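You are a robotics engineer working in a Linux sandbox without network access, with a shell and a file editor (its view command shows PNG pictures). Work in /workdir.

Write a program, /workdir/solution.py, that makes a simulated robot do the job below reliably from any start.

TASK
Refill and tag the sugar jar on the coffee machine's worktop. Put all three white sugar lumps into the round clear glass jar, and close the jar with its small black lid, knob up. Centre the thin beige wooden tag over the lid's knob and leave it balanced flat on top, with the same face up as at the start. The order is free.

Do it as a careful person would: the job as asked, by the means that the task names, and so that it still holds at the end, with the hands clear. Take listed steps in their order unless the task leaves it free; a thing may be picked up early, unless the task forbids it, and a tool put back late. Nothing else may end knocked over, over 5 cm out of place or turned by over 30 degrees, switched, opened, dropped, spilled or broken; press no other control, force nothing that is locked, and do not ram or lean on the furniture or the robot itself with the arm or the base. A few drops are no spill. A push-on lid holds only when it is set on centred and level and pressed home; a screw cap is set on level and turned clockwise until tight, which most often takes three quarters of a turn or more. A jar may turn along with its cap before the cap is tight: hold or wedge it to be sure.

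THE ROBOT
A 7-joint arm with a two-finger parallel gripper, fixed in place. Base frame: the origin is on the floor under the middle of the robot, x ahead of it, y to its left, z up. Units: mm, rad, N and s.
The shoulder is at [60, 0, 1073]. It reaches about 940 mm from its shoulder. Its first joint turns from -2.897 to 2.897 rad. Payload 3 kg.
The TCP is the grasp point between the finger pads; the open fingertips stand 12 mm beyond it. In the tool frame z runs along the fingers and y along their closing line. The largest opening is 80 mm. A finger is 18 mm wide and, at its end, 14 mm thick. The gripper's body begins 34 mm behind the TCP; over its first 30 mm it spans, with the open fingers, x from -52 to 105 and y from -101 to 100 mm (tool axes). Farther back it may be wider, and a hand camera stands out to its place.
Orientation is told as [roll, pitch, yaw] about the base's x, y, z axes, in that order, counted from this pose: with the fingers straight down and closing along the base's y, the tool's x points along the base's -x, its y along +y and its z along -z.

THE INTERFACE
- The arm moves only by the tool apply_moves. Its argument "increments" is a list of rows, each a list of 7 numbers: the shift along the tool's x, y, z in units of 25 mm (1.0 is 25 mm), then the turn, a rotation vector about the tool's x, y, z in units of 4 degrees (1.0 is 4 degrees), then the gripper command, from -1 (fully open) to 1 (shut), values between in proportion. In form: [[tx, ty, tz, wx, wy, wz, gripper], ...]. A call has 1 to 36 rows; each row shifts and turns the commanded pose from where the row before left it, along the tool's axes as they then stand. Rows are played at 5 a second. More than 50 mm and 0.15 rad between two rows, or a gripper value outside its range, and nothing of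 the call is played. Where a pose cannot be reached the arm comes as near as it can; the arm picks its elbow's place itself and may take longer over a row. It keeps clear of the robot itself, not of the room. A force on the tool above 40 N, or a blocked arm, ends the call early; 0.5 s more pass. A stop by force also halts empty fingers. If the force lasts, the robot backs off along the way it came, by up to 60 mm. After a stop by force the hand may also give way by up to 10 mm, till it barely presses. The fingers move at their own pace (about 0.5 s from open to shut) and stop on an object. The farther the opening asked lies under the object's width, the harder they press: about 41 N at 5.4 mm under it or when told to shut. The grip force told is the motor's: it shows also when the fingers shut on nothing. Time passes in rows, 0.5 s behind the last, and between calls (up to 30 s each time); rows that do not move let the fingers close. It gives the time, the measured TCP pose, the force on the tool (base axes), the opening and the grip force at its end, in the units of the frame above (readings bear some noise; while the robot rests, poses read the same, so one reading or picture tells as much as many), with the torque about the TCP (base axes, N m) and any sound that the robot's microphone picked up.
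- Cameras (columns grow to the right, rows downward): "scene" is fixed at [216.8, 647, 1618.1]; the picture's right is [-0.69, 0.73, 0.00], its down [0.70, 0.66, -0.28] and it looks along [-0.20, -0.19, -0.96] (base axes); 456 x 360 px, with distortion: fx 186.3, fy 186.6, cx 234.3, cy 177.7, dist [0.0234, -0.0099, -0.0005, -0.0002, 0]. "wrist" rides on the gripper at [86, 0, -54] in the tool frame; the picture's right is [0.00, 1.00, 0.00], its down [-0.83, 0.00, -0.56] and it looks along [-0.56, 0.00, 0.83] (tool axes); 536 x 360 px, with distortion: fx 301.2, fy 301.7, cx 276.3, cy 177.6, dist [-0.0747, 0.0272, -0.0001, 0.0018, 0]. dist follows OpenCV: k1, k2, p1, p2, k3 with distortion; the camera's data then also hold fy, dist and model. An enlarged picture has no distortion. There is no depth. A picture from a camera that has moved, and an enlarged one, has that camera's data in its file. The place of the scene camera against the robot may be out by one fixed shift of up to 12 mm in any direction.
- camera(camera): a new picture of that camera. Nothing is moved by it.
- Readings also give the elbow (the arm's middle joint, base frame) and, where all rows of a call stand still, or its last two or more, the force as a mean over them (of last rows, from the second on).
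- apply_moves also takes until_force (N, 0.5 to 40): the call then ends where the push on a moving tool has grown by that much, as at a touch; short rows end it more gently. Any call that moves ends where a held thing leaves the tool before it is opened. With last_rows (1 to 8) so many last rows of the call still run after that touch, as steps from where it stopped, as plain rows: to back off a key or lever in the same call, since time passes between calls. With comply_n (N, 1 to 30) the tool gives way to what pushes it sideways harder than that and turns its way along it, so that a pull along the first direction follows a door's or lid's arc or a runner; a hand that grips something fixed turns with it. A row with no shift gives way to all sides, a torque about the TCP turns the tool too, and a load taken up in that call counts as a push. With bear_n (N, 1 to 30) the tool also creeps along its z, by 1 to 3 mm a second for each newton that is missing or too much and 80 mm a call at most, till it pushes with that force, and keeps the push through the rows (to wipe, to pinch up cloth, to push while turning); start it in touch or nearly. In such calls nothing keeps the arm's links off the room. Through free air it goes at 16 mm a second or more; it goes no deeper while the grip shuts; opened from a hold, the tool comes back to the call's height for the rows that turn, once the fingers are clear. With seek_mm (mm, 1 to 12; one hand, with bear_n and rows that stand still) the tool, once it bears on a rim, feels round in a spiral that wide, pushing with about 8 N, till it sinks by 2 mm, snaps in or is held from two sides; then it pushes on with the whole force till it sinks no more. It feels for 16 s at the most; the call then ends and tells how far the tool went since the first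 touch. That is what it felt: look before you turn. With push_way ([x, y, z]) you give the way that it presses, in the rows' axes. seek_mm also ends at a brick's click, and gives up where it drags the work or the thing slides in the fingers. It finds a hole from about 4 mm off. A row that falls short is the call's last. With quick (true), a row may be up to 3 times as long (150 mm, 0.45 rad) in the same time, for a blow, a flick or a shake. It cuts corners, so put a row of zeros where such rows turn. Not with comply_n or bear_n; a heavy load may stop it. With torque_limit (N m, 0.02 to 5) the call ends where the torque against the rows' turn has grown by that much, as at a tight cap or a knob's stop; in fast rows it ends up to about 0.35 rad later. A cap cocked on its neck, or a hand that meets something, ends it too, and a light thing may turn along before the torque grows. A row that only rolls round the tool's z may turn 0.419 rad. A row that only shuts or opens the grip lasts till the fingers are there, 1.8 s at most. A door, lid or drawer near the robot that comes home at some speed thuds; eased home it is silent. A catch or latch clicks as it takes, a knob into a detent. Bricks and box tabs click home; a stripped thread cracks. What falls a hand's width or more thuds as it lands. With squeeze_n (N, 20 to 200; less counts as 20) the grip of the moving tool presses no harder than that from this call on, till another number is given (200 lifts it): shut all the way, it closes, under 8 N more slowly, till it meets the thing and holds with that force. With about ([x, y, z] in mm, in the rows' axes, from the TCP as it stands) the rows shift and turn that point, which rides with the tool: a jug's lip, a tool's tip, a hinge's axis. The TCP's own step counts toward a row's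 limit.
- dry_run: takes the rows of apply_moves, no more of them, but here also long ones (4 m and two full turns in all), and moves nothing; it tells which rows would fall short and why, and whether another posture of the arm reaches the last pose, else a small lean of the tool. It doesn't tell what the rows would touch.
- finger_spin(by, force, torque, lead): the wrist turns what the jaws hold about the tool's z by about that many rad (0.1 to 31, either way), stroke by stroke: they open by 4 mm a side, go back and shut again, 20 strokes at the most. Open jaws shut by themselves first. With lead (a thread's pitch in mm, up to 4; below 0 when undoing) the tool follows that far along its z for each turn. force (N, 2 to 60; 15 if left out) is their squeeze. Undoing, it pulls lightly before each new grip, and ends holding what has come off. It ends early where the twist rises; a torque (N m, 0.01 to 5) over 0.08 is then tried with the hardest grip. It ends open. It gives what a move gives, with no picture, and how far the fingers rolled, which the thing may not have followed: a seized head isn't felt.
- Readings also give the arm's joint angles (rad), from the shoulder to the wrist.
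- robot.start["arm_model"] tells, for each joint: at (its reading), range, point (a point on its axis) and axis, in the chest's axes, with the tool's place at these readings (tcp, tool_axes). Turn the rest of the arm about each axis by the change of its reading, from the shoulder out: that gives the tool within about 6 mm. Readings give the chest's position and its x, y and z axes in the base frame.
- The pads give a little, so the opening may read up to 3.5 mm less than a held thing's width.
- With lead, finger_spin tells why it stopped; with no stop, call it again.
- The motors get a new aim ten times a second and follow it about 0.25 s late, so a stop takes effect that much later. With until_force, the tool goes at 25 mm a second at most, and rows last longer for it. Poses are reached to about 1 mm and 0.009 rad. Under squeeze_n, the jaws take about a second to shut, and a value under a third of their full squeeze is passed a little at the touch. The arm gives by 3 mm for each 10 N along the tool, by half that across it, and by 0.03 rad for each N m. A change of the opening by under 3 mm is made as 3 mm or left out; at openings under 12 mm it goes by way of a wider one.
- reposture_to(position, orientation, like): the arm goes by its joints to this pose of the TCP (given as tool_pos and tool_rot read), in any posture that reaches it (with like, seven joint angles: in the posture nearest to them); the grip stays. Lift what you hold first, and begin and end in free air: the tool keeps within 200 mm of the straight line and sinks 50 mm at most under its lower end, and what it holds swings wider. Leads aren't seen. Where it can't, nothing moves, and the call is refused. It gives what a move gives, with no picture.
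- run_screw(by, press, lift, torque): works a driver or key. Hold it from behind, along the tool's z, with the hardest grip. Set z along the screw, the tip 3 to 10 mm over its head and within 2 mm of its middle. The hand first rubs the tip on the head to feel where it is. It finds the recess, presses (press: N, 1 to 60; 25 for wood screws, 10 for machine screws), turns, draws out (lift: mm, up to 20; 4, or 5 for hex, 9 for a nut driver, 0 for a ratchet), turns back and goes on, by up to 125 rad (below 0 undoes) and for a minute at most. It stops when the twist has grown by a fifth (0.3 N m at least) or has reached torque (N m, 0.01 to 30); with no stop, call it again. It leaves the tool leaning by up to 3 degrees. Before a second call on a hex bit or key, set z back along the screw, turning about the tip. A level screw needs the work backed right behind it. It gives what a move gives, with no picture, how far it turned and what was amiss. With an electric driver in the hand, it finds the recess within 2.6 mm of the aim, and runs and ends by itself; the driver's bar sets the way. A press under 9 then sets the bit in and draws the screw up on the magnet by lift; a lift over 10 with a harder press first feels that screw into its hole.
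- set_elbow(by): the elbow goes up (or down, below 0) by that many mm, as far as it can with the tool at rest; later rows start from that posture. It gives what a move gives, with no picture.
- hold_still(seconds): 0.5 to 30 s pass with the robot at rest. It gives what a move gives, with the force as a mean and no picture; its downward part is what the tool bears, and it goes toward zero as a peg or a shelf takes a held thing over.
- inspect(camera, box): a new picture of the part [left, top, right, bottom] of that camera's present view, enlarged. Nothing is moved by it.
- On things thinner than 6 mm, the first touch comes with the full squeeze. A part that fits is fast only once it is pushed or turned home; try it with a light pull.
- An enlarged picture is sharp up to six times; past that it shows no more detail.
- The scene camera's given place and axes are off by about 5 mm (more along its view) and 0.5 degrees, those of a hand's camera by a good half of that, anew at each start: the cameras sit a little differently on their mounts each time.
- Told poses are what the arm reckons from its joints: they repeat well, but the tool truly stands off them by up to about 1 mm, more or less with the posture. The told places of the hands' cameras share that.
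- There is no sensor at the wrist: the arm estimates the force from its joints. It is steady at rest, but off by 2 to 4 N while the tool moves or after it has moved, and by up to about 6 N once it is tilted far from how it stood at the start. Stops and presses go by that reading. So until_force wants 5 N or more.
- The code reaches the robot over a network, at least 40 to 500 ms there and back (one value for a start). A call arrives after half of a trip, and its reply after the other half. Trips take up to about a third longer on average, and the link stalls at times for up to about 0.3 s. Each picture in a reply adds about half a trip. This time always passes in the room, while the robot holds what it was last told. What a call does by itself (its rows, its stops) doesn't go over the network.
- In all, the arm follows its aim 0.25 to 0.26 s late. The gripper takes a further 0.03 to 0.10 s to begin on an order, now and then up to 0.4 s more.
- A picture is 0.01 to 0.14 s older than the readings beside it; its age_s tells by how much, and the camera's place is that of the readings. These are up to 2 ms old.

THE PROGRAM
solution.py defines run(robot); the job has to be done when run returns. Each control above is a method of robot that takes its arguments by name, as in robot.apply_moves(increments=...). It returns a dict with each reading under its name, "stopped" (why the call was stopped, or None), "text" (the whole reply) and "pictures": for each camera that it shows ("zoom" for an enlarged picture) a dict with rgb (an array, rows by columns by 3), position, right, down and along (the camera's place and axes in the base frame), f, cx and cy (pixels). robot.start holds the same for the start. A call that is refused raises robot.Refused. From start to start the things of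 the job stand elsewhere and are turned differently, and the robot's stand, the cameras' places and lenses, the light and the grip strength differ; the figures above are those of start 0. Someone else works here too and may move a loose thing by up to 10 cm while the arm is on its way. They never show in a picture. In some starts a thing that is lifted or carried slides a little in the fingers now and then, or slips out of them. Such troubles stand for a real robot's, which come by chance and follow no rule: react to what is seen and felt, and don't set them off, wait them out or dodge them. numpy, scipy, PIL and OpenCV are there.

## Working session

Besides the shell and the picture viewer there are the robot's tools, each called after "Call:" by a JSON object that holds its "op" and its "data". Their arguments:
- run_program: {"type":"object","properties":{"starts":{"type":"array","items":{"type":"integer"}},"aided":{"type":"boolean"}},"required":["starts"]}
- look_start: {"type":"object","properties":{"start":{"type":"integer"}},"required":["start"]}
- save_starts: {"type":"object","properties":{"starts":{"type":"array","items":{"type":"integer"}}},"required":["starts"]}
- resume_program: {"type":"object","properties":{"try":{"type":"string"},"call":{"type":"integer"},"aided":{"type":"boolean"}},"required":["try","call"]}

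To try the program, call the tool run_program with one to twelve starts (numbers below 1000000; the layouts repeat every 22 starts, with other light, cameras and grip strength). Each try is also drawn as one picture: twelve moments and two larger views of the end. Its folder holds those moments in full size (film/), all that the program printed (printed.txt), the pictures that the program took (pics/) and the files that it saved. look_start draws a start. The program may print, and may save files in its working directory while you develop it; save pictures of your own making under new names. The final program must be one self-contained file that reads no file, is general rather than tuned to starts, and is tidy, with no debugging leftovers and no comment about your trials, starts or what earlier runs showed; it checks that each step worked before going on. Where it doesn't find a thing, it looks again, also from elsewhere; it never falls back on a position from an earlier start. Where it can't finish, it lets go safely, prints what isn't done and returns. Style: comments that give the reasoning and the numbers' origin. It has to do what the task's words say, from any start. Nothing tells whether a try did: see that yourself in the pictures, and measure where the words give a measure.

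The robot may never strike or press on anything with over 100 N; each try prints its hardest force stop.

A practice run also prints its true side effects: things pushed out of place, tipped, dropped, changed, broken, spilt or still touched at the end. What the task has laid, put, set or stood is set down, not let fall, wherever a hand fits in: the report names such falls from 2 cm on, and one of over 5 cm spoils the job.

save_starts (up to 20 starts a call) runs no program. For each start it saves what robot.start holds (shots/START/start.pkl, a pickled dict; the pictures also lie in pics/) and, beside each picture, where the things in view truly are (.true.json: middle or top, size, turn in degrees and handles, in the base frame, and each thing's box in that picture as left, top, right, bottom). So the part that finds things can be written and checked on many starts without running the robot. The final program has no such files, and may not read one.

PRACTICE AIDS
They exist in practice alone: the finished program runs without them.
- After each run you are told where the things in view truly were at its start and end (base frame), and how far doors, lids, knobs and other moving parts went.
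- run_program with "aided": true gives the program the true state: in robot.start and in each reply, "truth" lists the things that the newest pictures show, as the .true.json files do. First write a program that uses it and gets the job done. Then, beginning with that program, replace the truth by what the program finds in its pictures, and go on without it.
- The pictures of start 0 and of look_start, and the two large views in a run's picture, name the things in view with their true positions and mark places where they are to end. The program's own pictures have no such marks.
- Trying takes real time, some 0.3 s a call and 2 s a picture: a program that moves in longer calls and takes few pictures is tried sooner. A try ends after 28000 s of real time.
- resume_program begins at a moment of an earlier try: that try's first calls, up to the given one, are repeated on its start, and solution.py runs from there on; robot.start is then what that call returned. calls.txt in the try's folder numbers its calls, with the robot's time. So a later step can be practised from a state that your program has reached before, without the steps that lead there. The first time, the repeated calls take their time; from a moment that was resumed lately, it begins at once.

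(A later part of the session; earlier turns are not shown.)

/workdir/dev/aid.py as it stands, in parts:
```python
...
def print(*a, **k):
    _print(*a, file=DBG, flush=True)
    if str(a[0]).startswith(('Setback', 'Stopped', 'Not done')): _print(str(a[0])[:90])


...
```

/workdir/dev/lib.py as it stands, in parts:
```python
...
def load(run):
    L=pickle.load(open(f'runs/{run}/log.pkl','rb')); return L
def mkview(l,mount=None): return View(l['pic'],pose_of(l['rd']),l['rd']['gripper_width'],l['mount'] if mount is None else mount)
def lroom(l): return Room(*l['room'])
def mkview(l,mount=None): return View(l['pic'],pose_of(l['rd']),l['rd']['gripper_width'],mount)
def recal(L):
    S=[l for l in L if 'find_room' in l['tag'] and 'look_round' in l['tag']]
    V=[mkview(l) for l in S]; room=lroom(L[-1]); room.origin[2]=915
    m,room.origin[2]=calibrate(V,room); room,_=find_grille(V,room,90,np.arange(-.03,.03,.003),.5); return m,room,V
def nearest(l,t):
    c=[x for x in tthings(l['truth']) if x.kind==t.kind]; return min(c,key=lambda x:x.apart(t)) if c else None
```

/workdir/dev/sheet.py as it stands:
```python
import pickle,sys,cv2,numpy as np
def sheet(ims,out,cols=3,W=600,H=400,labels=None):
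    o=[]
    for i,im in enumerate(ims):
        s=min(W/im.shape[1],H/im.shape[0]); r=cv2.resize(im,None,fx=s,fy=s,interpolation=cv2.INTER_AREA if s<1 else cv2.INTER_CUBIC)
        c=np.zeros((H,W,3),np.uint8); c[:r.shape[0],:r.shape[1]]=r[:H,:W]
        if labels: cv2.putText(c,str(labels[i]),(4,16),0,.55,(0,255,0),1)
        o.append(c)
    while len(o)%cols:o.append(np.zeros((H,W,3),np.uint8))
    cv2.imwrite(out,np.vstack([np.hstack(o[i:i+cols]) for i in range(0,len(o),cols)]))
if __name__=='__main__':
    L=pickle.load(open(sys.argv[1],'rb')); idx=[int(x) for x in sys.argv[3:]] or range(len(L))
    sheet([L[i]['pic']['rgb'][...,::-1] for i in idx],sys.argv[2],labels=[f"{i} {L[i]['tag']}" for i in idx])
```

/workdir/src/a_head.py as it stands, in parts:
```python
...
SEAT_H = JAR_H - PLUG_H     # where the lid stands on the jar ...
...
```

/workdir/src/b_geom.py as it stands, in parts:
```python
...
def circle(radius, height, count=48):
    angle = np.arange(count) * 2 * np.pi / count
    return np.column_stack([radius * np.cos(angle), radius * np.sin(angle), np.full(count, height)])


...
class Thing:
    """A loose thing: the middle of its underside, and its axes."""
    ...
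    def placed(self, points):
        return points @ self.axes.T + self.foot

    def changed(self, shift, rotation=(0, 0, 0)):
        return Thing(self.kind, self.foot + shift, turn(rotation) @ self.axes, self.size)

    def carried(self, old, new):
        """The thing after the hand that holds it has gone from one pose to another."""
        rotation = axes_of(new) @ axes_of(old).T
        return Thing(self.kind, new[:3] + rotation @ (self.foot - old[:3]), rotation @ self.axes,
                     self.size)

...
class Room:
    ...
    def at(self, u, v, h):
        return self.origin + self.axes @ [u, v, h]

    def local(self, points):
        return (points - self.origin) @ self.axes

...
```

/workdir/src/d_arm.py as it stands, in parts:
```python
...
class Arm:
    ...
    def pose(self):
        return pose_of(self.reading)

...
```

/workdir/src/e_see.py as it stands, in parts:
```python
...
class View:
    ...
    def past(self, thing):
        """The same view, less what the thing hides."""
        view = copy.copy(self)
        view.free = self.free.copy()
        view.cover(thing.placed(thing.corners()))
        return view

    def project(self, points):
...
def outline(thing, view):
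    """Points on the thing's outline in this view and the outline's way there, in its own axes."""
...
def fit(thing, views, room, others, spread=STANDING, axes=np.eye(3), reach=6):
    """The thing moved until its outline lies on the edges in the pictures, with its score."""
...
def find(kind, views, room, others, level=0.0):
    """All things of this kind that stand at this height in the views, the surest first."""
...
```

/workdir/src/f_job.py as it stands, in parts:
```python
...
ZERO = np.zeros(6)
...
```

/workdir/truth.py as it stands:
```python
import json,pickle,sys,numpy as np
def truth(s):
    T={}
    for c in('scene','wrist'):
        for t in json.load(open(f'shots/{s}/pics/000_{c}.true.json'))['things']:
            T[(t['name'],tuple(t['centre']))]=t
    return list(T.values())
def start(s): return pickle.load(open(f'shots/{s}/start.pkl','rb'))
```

```bash
cd /workdir && cat runs/010_start8/dbg.txt | cut -c1-200 | head -90; sed -n 176,186p runs/010_start10/calls.txt | cut -c1-300
```

```text
[9|2|15s] take_stock: jar[-157.    32.2    0. ] y2 t0.0 s0.97; coaster[261.6  -0.1   0. ] y3 t0.0 s0.84; lid[261.2  -1.3   8. ] y16 t0.0 s1.00; tag[129.5 -83.3   0. ] y75 t0.0 s1.00; lump[-125.2 -168.
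[18|5|35s] take_stock: jar[-155.    32.8    0. ] y0 t0.0 s1.00; coaster[260.3   0.4   0. ] y17 t0.0 s0.86; lid[259.6  -0.5   8. ] y-53 t0.0 s1.00; tag[129.  -81.7   0. ] y75 t0.0 s1.00; lump[-124.1 -1
[18|5|35s] find_room: [318.5 530.  915.2] -44.95 mount [ 0.7 41.2 89.7] [-0.09, 0.05, 0.27]
[20|5|57s] approach: [-112.1 -127.6   15. ] [-46.4   0.    0. ] open 30 q3 0.05
[22|6|58s] confirm: lump[-112.4 -127.7   -0. ] y44 t0.0 s1.00 err[0.8 0.  0.2] truetilt 0
[28|7|69s] confirm: lump[-112.1 -127.7   -0. ] y44 t0.0 s1.00 err[ 1.  -0.2  0.2] truetilt 0
[35|7|83s] take: lump w 15.4
[36|7|86s] approach: [-155.    32.8   83. ] [-45.   -8.6   0. ] open 30 q3 -0.03
  TRUTH in hand: lump [ 2.   0.6 16.9] tilt 8 w 15.4 (look 8)
[38|8|87s] measure_jar: True jar[-154.8   32.5    0. ] y-13 t0.0 s1.00 err[ 1.  -0.7  0.2] truetilt 0
  TRUTH in hand: lump [ 1.5  0.3 17.2] tilt 8 w 15.4 (look 9)
  TRUTH in hand: lump [ 1.6  0.3 17.1] tilt 8 w 15.4 (look 10)
[52|10|111s] approach: [-124.1 -165.7   15. ] [-8.6  0.   0. ] open 30 q3 0.11
  TRUTH new place: lump [-148.9   40.8    5.8] tilt 0 (look 11)
[54|11|113s] confirm: lump[-124.1 -165.6    0. ] y-8 t0.0 s1.00 err[ 0.7 -0.6  0.2] truetilt 0
[60|12|123s] confirm: lump[-124.4 -165.5   -0. ] y-8 t0.0 s1.00 err[ 0.6 -0.3  0.2] truetilt 0
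[67|12|138s] take: lump w 15.4
[68|12|141s] approach: [-154.8   32.5   83. ] [-45.   -8.6   0. ] open 30 q3 -0.01
  TRUTH in hand: lump [ 0.9  0.5 15.5] tilt 9 w 15.4 (look 13)
[70|13|142s] measure_jar: True jar[-155.1   32.4    0. ] y-14 t0.0 s1.00 err[ 0.7 -0.6  0.2] truetilt 0
  TRUTH in hand: lump [ 0.5  0.6 15.9] tilt 9 w 15.4 (look 14)
  TRUTH in hand: lump [ 1.5  0.4 15.9] tilt 9 w 15.4 (look 15)
[85|15|174s] approach: [187.  101.4  17.6] [-21.7 -22.9   0. ] open 30 q3 -0.40
[87|16|176s] confirm: lump[187.8 104.2  -0. ] y-20 t0.0 s1.00 err[1.1 0.  0.2] truetilt 0
[97|17|194s] confirm: lump[188.3 104.7  -0. ] y-24 t0.0 s1.00 err[ 1.8 -0.   0.2] truetilt 0
[104|17|210s] take: lump w 15.4
[106|17|221s] approach: [-155.1   32.4   83. ] [-45.   -8.6   0. ] open 30 q3 -0.05
  TRUTH new place: lump [-146.7   38.7    5.8] tilt 0 (look 18)
  TRUTH new place: lump [-179.3   31.6    5.8] tilt 0 (look 18)
  TRUTH in hand: lump [ 4.7 -0.3 19.1] tilt 14 w 15.4 (look 18)
[108|18|223s] measure_jar: True jar[-155.    32.4    0. ] y-12 t0.0 s1.00 err[ 0.7 -0.6  0.2] truetilt 0
  TRUTH in hand: lump [ 4.6  0.6 19.3] tilt 14 w 15.4 (look 19)
  TRUTH in hand: lump [ 4.1  0.3 18.6] tilt 14 w 15.4 (look 20)
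  TRUTH new place: lump [-135.4   41.5    5.8] tilt 0 (look 21)
  TRUTH new place: lump [-180.    36.6    5.8] tilt 0 (look 21)
  TRUTH new place: lump [-147.5    8.2    5.8] tilt 0 (look 21)
[127|23|256s] take_stock: jar[-155.3   33.     0. ] y-1 t0.0 s1.00; coaster[260.3   0.1   0. ] y17 t0.0 s0.79; lid[259.8  -0.8   8. ] y-48 t0.0 s0.99; tag[129.1 -81.7   0. ] y75 t0.0 s1.00
[129|23|269s] approach: [259.8  -0.8  40. ] [0. 0. 0.] open 36 q3 -0.51
[131|24|270s] confirm: lid[259.8  -0.9   8. ] y-46 t0.0 s1.00 err[-0.2 -1.2  0.2] truetilt 0
[137|25|280s] confirm: lid[259.7  -0.7   8. ] y-46 t0.0 s0.93 err[-0.2 -1.1  0.2] truetilt 0
[144|25|295s] take: lid w 17.1
[145|25|303s] approach: [-154.6   33.2  120.6] [-67.5   0.   -0.1] open 36 q3 0.01
  TRUTH in hand: lid [ 1.1  0.2 32.5] tilt 0 w 17.1 (look 26)
[147|26|304s] measure_jar: True jar[-155.7   31.8    0. ] y-2 t0.0 s1.00 err[-0.2 -0.5  0.2] truetilt 0
   match [ 0.5 -0.   0.3] [-0.   1.6 -0. ] 0.43
Setback: the lid isn't to be seen in the fingers.
[149|26|315s] approach: [259.9   0.   39.9] [ 1.9 -0.3  0.2] open 27.1 q3 -0.55
  [154] stop: stopped in row 12: the force on the tool changed by as much as was ask [502.7, 346.1, 955.3] w 17.1 []
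[156|26|332s] put_back: 
[165|29|348s] take_stock: jar[-155.1   32.7    0. ] y1 t0.0 s1.00; coaster[260.5   0.1   0. ] y19 t0.0 s0.77; lid[260.1  -0.9   8. ] y44 t0.0 s0.99; tag[129.1 -81.8   0. ] y75 t0.0 s1.00
[167|29|360s] approach: [260.1  -0.9  40. ] [0. 0. 0.] open 36 q3 -0.54
[169|30|362s] confirm: lid[260.2  -0.9   8. ] y44 t0.0 s1.00 err[ 0.1 -0.5  0.2] truetilt 0
[175|31|371s] confirm: lid[260.2  -0.8   8. ] y45 t0.0 s0.91 err[ 0.1 -0.5  0.2] truetilt 0
[182|31|386s] take: lid w 17.1
[183|31|394s] approach: [-154.6   33.   119.7] [-67.5   0.1   0.1] open 36 q3 -0.00
  TRUTH in hand: lid [ 0.5 -0.1 31.1] tilt 0 w 17.1 (look 32)
[185|32|396s] measure_jar: True jar[-155.8   31.9    0. ] y2 t0.0 s0.97 err[-0.2 -0.4  0.2] truetilt 0
   match [ 0.5 -0.   0.1] [-0.   1.6 -0. ] 0.42
Setback: the lid isn't to be seen in the fingers.
[187|32|407s] approach: [259.1  -0.3  38.8] [ 0.7 -0.1 -0.2] open 27.1 q3 -0.58
  [192] stop: stopped in row 12: the force on the tool changed by as much as was ask [502.1, 346.6, 954.2] w 17.1 []
[194|32|423s] put_back: 
[203|35|439s] take_stock: jar[-155.1   32.7   -0. ] y-1 t0.0 s1.00; coaster[259.9   0.4   0. ] y17 t0.0 s0.80; lid[259.4  -0.9   8. ] y-42 t0.0 s1.00; tag[129.2 -81.6   0. ] y75 t0.0 s1.00
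[205|35|452s] approach: [259.4  -0.9  40. ] [0. 0. 0.] open 36 q3 -0.57
[207|36|453s] confirm: lid[259.5  -0.8   8. ] y-42 t0.0 s1.00 err[-0.4 -0.9  0.2] truetilt 0
[213|37|463s] confirm: lid[259.4  -0.8   8. ] y-40 t0.0 s0.93 err[-0.4 -0.9  0.2] truetilt 0
[220|37|478s] take: lid w 17.1
[221|37|486s] approach: [-155.7   32.4  120.3] [-67.5  -0.1  -0. ] open 36 q3 -0.04
  TRUTH in hand: lid [-0.4 -0.8 32.3] tilt 0 w 17.1 (look 38)
[223|38|488s] measure_jar: True jar[-155.7   31.9   -0. ] y-1 t0.0 s1.00 err[-0.1 -0.5  0.2] truetilt 0
   match [ 0.5 -0.   0.5] [0.  1.4 0. ] 0.43
Setback: the lid isn't to be seen in the fingers.
[225|38|498s] approach: [259.   -1.5  39.7] [ 2.4  0.2 -0.3] open 27.1 q3 -0.60
  [230] stop: stopped in row 12: the force on the tool changed by as much as was ask [500.9, 345.6, 954.8] w 17.1 []
[232|38|515s] put_back: 
[241|41|531s] take_stock: jar[-155.2   32.8   -0. ] y-1 t0.0 s1.00; coaster[259.8   0.3   0. ] y19 t0.0 s0.78; lid[259.2  -1.1   8. ] y-42 t0.0 s1.00; tag[129.1 -81.7   0. ] y75 t0.0 s1.00
[243|41|544s] approach: [259.2  -1.1  40. ] [0. 0. 0.] open 36 q3 -0.63
[245|42|545s] confirm: lid[259.3  -0.9   8. ] y-43 t0.0 s1.00 err[ 0.4 -0.9  0.2] truetilt 0
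[251|43|555s] confirm: lid[259.3  -0.9   8. ] y-41 t0.0 s0.93 err[ 0.4 -0.9  0.2] truetilt 0
[256|43|568s] take: lid w 17.1
[257|43|576s] approach: [-155.5   32.7  121.6] [-67.5  -0.2  -0. ] open 36 q3 -0.07
  TRUTH in hand: lid [-0.8 -0.3 33. ] tilt 0 w 17.1 (look 44)
[259|44|577s] measure_jar: True jar[-155.7   31.9   -0. ] y-2 t0.0 s1.00 err[-0.1 -0.5  0.2] truetilt 0
   match [ 0.5  0.  -0. ] [ 0.   1.3 -0. ] 0.44
Setback: the lid isn't to be seen in the fingers.
[261|44|588s] approach: [259.5  -1.1  40.9] [0.8 0.1 0.2] open 27.1 q3 -0.63
  [266] stop: stopped in row 12: the force on the tool changed by as much as was ask [501.6, 346.0, 955.8] w 17.1 []
[268|44|605s] put_back: 
[277|47|621s] take_stock: jar[-155.1   33.     0. ] y-6 t0.0 s1.00; coaster[260.1   0.5   0. ] y2 t0.0 s0.79; lid[259.8  -0.6   8. ] y-44 t0.0 s1.00; tag[129.2 -81.4   0. ] y75 t0.0 s1.00
[279|47|634s] approach: [259.8  -0.6  40. ] [0. 0. 0.] open 36 q3 -0.64
176 365.1 s apply_moves
177 366.4 s hold_still
178 368.2 s apply_moves
179 369.4 s hold_still
180 371.4 s apply_moves
181 372.8 s apply_moves
182 375.8 s apply_moves
183 378.3 s apply_moves
184 379.6 s hold_still
185 381.9 s apply_moves
186 383.4 s apply_moves
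```

View /workdir/runs/010_start10/film.png

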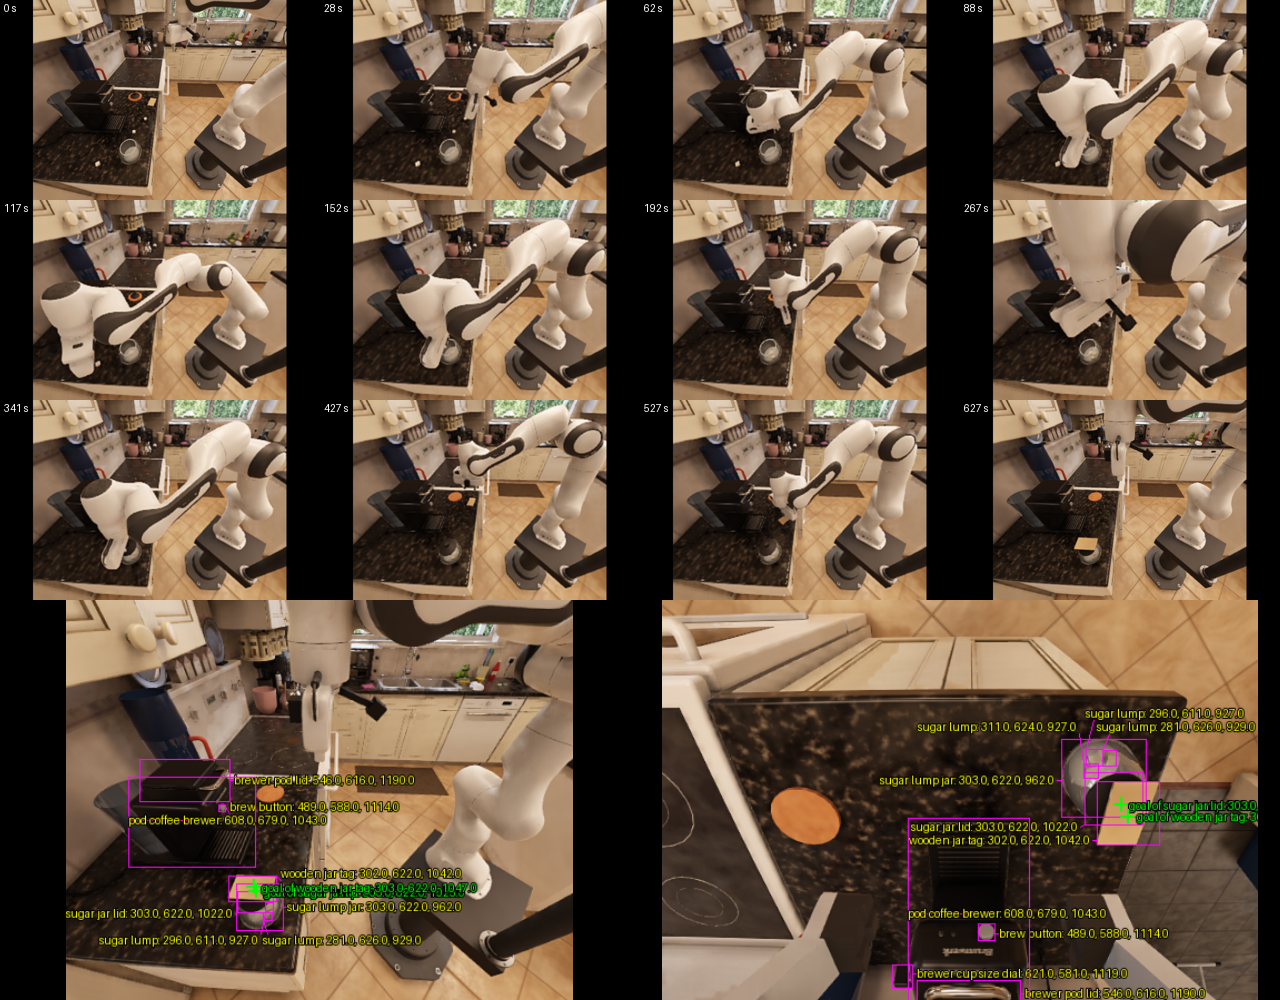

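```bash
cd /workdir && cat > dev/t21.py <<'E'
exec(open('dev/lib.py').read())
from sheet import sheet
L=load('010_start1'); ims=[]
for i in (27,32,42,46):
    l=L[i]; v=mkview(l,l['mount']); room=lroom(l); im=l['pic']['rgb'][...,::-1].copy()
    for k,lev in (('jar',0),('lid',SEAT_H)):
        for t in find(k,[v],room,[],lev):
            print(i,l['tag'],k,room.local(t.foot),t.score)
            for p in v.project(t.placed(outline(t,v)[0])): cv2.circle(im,tuple(int(x) for x in p),1,(0,255,0),-1)
    ims.append(im)
for run,idx,u in (('010_start1',(33,34,35),(-233.7,15.3)),('010_start10',(21,22,23),(-287,303))):
  L=load(run)
  for i in idx:
    l=L[i]; v=mkview(l,l['mount']); room=lroom(l); im=l['pic']['rgb'][...,::-1].copy()
    cv2.circle(im,tuple(int(x) for x in v.project(room.at(*u,6))),14,(0,255,0),1); ims.append(im)
sheet(ims,'/tmp/a.png',cols=3,W=536,H=360)
E
python3 dev/t21.py
```

```text
27 take/fetch/close_jar/persist lid [244.8  -67.11  89.  ] 0.40771349862258954
32 take/fetch/close_jar/persist lid [239.86 -65.1   89.  ] 0.38269550748752085
42 take/fetch/place_tag/persist lid [52.32 15.67 89.  ] 0.42857142857142855
46 take/fetch/place_tag/persist lid [58.11  8.91 89.  ] 0.3958333333333333
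```

View /tmp/a.png

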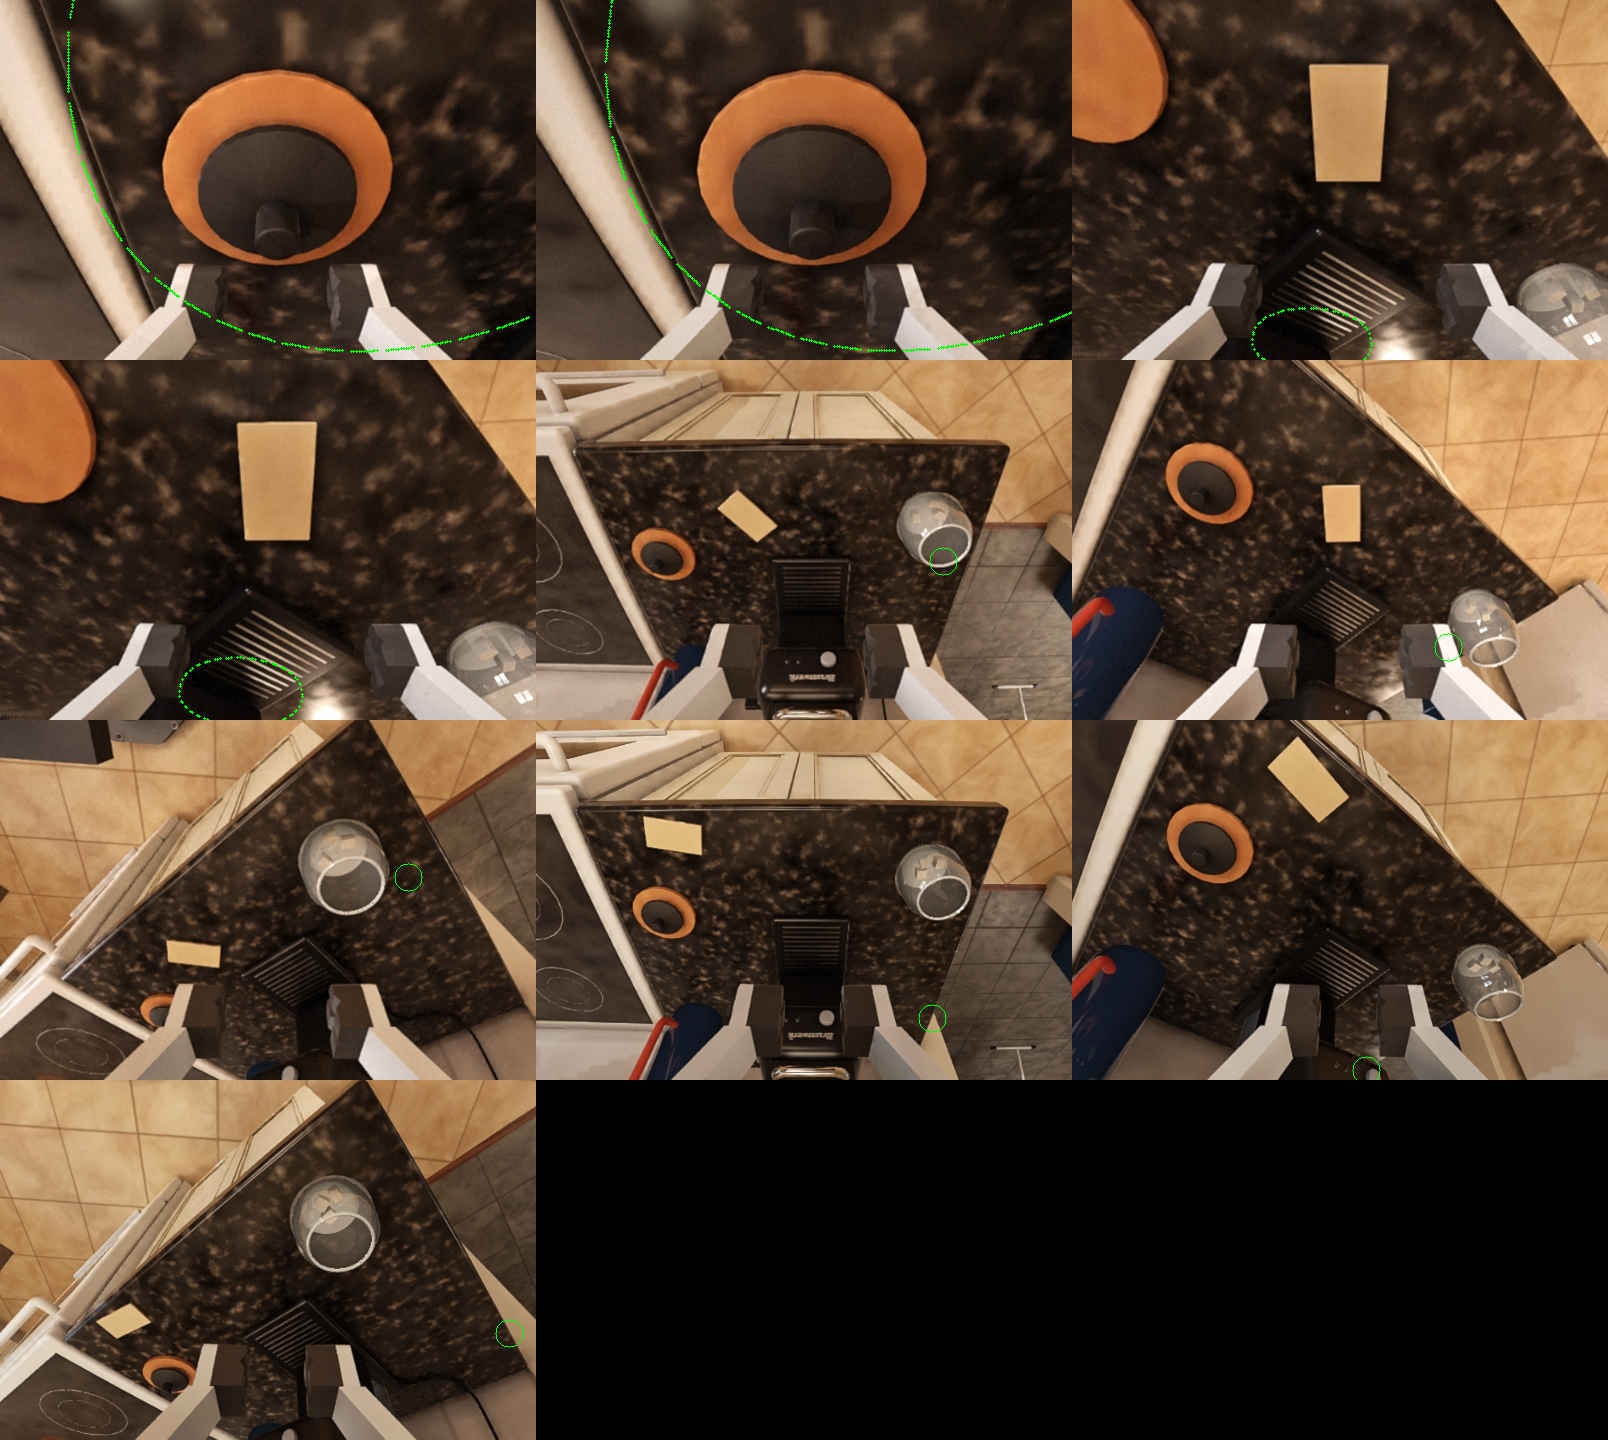

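```bash
cd /workdir && cat > dev/t22.py <<'E'
exec(open('dev/lib.py').read())
from sheet import sheet
ims=[];lab=[]
for run in ('010_start1','010_start10','010_start9','010_start8'):
  L=load(run)
  for i,l in enumerate(L):
    if not l['held'] or l['tag'].startswith(('bring','look_round')): continue
    v=mkview(l,l['mount']); room=lroom(l); im=l['pic']['rgb'][...,::-1].copy()
    held=Thing(*l['held']); T=[Thing(*t) for t in l['things']]
    t=[x for x in T if x.kind==('lid' if held.kind=='tag' else 'jar')][0]
    pv=v.past(held.carried(ZERO,v.pose)); out=[]
    for d in ([0,0,0],[15,0,0],[0,30,0],[-40,0,0]):
        f=fit(t.changed(np.array(d)),[pv],room,[]); out.append(None if f is None else round(f.score,2))
        if not any(d): f0=f
    n=nearest(l,t)
    print(run,i,l['tag'][:12],held.kind,'h %.0f'%room.local(v.pose[:3])[2],out,f0 and n and (f0.foot-n.foot)[:2])
    if run=='010_start9':
        if f0:
          for p in v.project(f0.placed(outline(f0,v)[0])): cv2.circle(im,tuple(int(x) for x in p),1,(0,255,0),-1)
        ims.append(im); lab.append(f'{i} {l["tag"][:20]}')
sheet(ims[-6:],'/tmp/a.png',cols=3,W=536,H=360,labels=lab[-6:])
E
python3 dev/t22.py; grep -E "match|Setback|in hand: (tag|lid)" runs/010_start9/dbg.txt
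```

```text
010_start1 9 add_lump/fil lump h 118 [np.float64(0.98), np.float64(0.05), np.float64(0.09), np.float64(0.06)] [-0.45  0.36]
010_start1 10 add_lump/fil lump h 83 [np.float64(0.42), np.float64(0.14), np.float64(0.09), np.float64(0.11)] [-0.    0.36]
010_start1 15 add_lump/fil lump h 118 [np.float64(0.98), np.float64(0.05), np.float64(0.17), np.float64(0.05)] [-1.1  0.2]
010_start1 16 add_lump/fil lump h 83 [np.float64(0.51), np.float64(0.19), np.float64(0.0), np.float64(0.03)] [-0.17  1.68]
010_start1 21 add_lump/fil lump h 118 [np.float64(0.98), np.float64(0.09), np.float64(0.1), np.float64(0.06)] [-0.16  0.61]
010_start1 22 add_lump/fil lump h 83 [np.float64(0.42), np.float64(0.09), np.float64(0.05), np.float64(0.12)] [0.87 1.43]
010_start1 39 set_on_jar/c lid h 135 [None, None, np.float64(0.19), np.float64(0.17)] None
010_start1 40 close_jar/pe lid h 120 [None, np.float64(0.23), np.float64(0.32), np.float64(0.04)] None
010_start1 53 set_on_jar/p tag h 154 [np.float64(1.0), np.float64(1.0), np.float64(0.19), np.float64(0.09)] [-1.54 -0.14]
010_start1 54 place_tag/pe tag h 138 [np.float64(1.0), np.float64(0.13), np.float64(0.22), np.float64(0.07)] [-1.34 -0.07]
010_start10 9 add_lump/fil lump h 118 [np.float64(0.98), np.float64(0.98), np.float64(0.18), np.float64(0.06)] [ 0.32 -0.3 ]
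010_start10 10 add_lump/fil lump h 83 [np.float64(0.37), np.float64(0.14), np.float64(0.09), np.float64(0.08)] [1.85 1.19]
010_start10 14 add_lump/fil lump h 118 [np.float64(0.98), np.float64(0.1), np.float64(0.17), np.float64(0.13)] [0.36 0.54]
010_start10 15 add_lump/fil lump h 83 [np.float64(0.56), np.float64(0.0), np.float64(0.05), np.float64(0.13)] [1.01 0.79]
010_start10 19 add_lump/fil lump h 118 [np.float64(0.95), np.float64(0.12), np.float64(0.22), np.float64(0.09)] [0.19 0.2 ]
010_start10 20 add_lump/fil lump h 83 [np.float64(0.46), np.float64(0.14), np.float64(0.05), np.float64(0.11)] [1.   1.35]
010_start10 30 set_on_jar/c lid h 137 [np.float64(0.87), np.float64(0.19), np.float64(0.12), np.float64(0.04)] [-0.48 -0.28]
010_start10 31 close_jar/pe lid h 122 [None, None, np.float64(0.3), np.float64(0.11)] None
010_start10 52 set_on_jar/p tag h 154 [np.float64(1.0), np.float64(0.92), np.float64(0.2), np.float64(0.05)] [-0.92 -0.27]
010_start10 53 place_tag/pe tag h 138 [np.float64(1.0), np.float64(0.1), np.float64(0.15), np.float64(0.1)] [-0.21  0.12]
010_start9 8 add_lump/fil lump h 119 [np.float64(0.96), np.float64(0.09), np.float64(0.0), np.float64(0.11)] [ 0.64 -0.45]
010_start9 9 add_lump/fil lump h 83 [np.float64(0.51), np.float64(0.14), np.float64(0.09), np.float64(0.05)] [ 0.64 -0.45]
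010_start9 13 add_lump/fil lump h 118 [np.float64(0.98), np.float64(0.12), np.float64(0.07), np.float64(0.12)] [0.63 0.08]
010_start9 14 add_lump/fil lump h 83 [np.float64(0.09), np.float64(0.0), np.float64(0.37), np.float64(0.14)] [-1.64 -0.23]
010_start9 18 add_lump/fil lump h 118 [np.float64(0.96), np.float64(0.09), np.float64(0.02), np.float64(0.12)] [0.58 0.03]
010_start9 19 add_lump/fil lump h 85 [np.float64(0.46), np.float64(0.09), np.float64(0.08), np.float64(0.07)] [1.15 0.37]
010_start9 26 set_on_jar/c lid h 136 [np.float64(0.8), None, np.float64(0.0), np.float64(0.04)] [0.73 0.35]
010_start9 27 close_jar/pe lid h 122 [None, np.float64(0.19), np.float64(0.0), np.float64(0.06)] None
010_start9 32 set_on_jar/p tag h 154 [np.float64(0.96), np.float64(0.96), np.float64(0.03), np.float64(0.08)] [ 0.07 -1.1 ]
010_start9 33 place_tag/pe tag h 139 [np.float64(1.0), np.float64(0.1), np.float64(0.05), np.float64(0.04)] [-0.05 -0.94]
010_start8 9 add_lump/fil lump h 118 [np.float64(0.91), np.float64(0.23), np.float64(0.11), np.float64(0.11)] [ 1.21 -0.51]
010_start8 10 add_lump/fil lump h 83 [np.float64(0.56), None, np.float64(0.17), np.float64(0.07)] [ 2.16 -1.13]
010_start8 14 add_lump/fil lump h 118 [np.float64(1.0), np.float64(0.12), np.float64(0.15), np.float64(0.11)] [ 0.28 -0.7 ]
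010_start8 15 add_lump/fil lump h 84 [np.float64(0.46), None, np.float64(0.03), np.float64(0.11)] [ 1.76 -1.06]
010_start8 19 add_lump/fil lump h 118 [np.float64(1.0), np.float64(0.1), np.float64(0.14), np.float64(0.1)] [ 0.65 -0.6 ]
010_start8 20 add_lump/fil lump h 83 [np.float64(0.6), None, np.float64(0.13), np.float64(0.09)] [ 1.38 -0.88]
  TRUTH in hand: lid [ 2.4  0.4 33.2] tilt 0 w 17.1 (look 25)
   match [0.2 0.  0.2] [ 0.   0.9 -0. ] 0.53
  TRUTH in hand: lid [ 1.6  0.1 32.8] tilt 0 w 17.1 (look 26)
   match [0.2 0.  0.2] [ 0.   0.9 -0. ] 0.50
  TRUTH in hand: lid [ 2.5  0.6 32.9] tilt 0 w 17.1 (look 27)
  TRUTH in hand: tag [ 1.4  0.7 14.8] tilt 0 w 47.1 (look 31)
  TRUTH in hand: tag [ 2.   0.3 14.6] tilt 1 w 47.1 (look 32)
  TRUTH in hand: tag [ 0.9  0.  14.2] tilt 0 w 47.1 (look 33)
```

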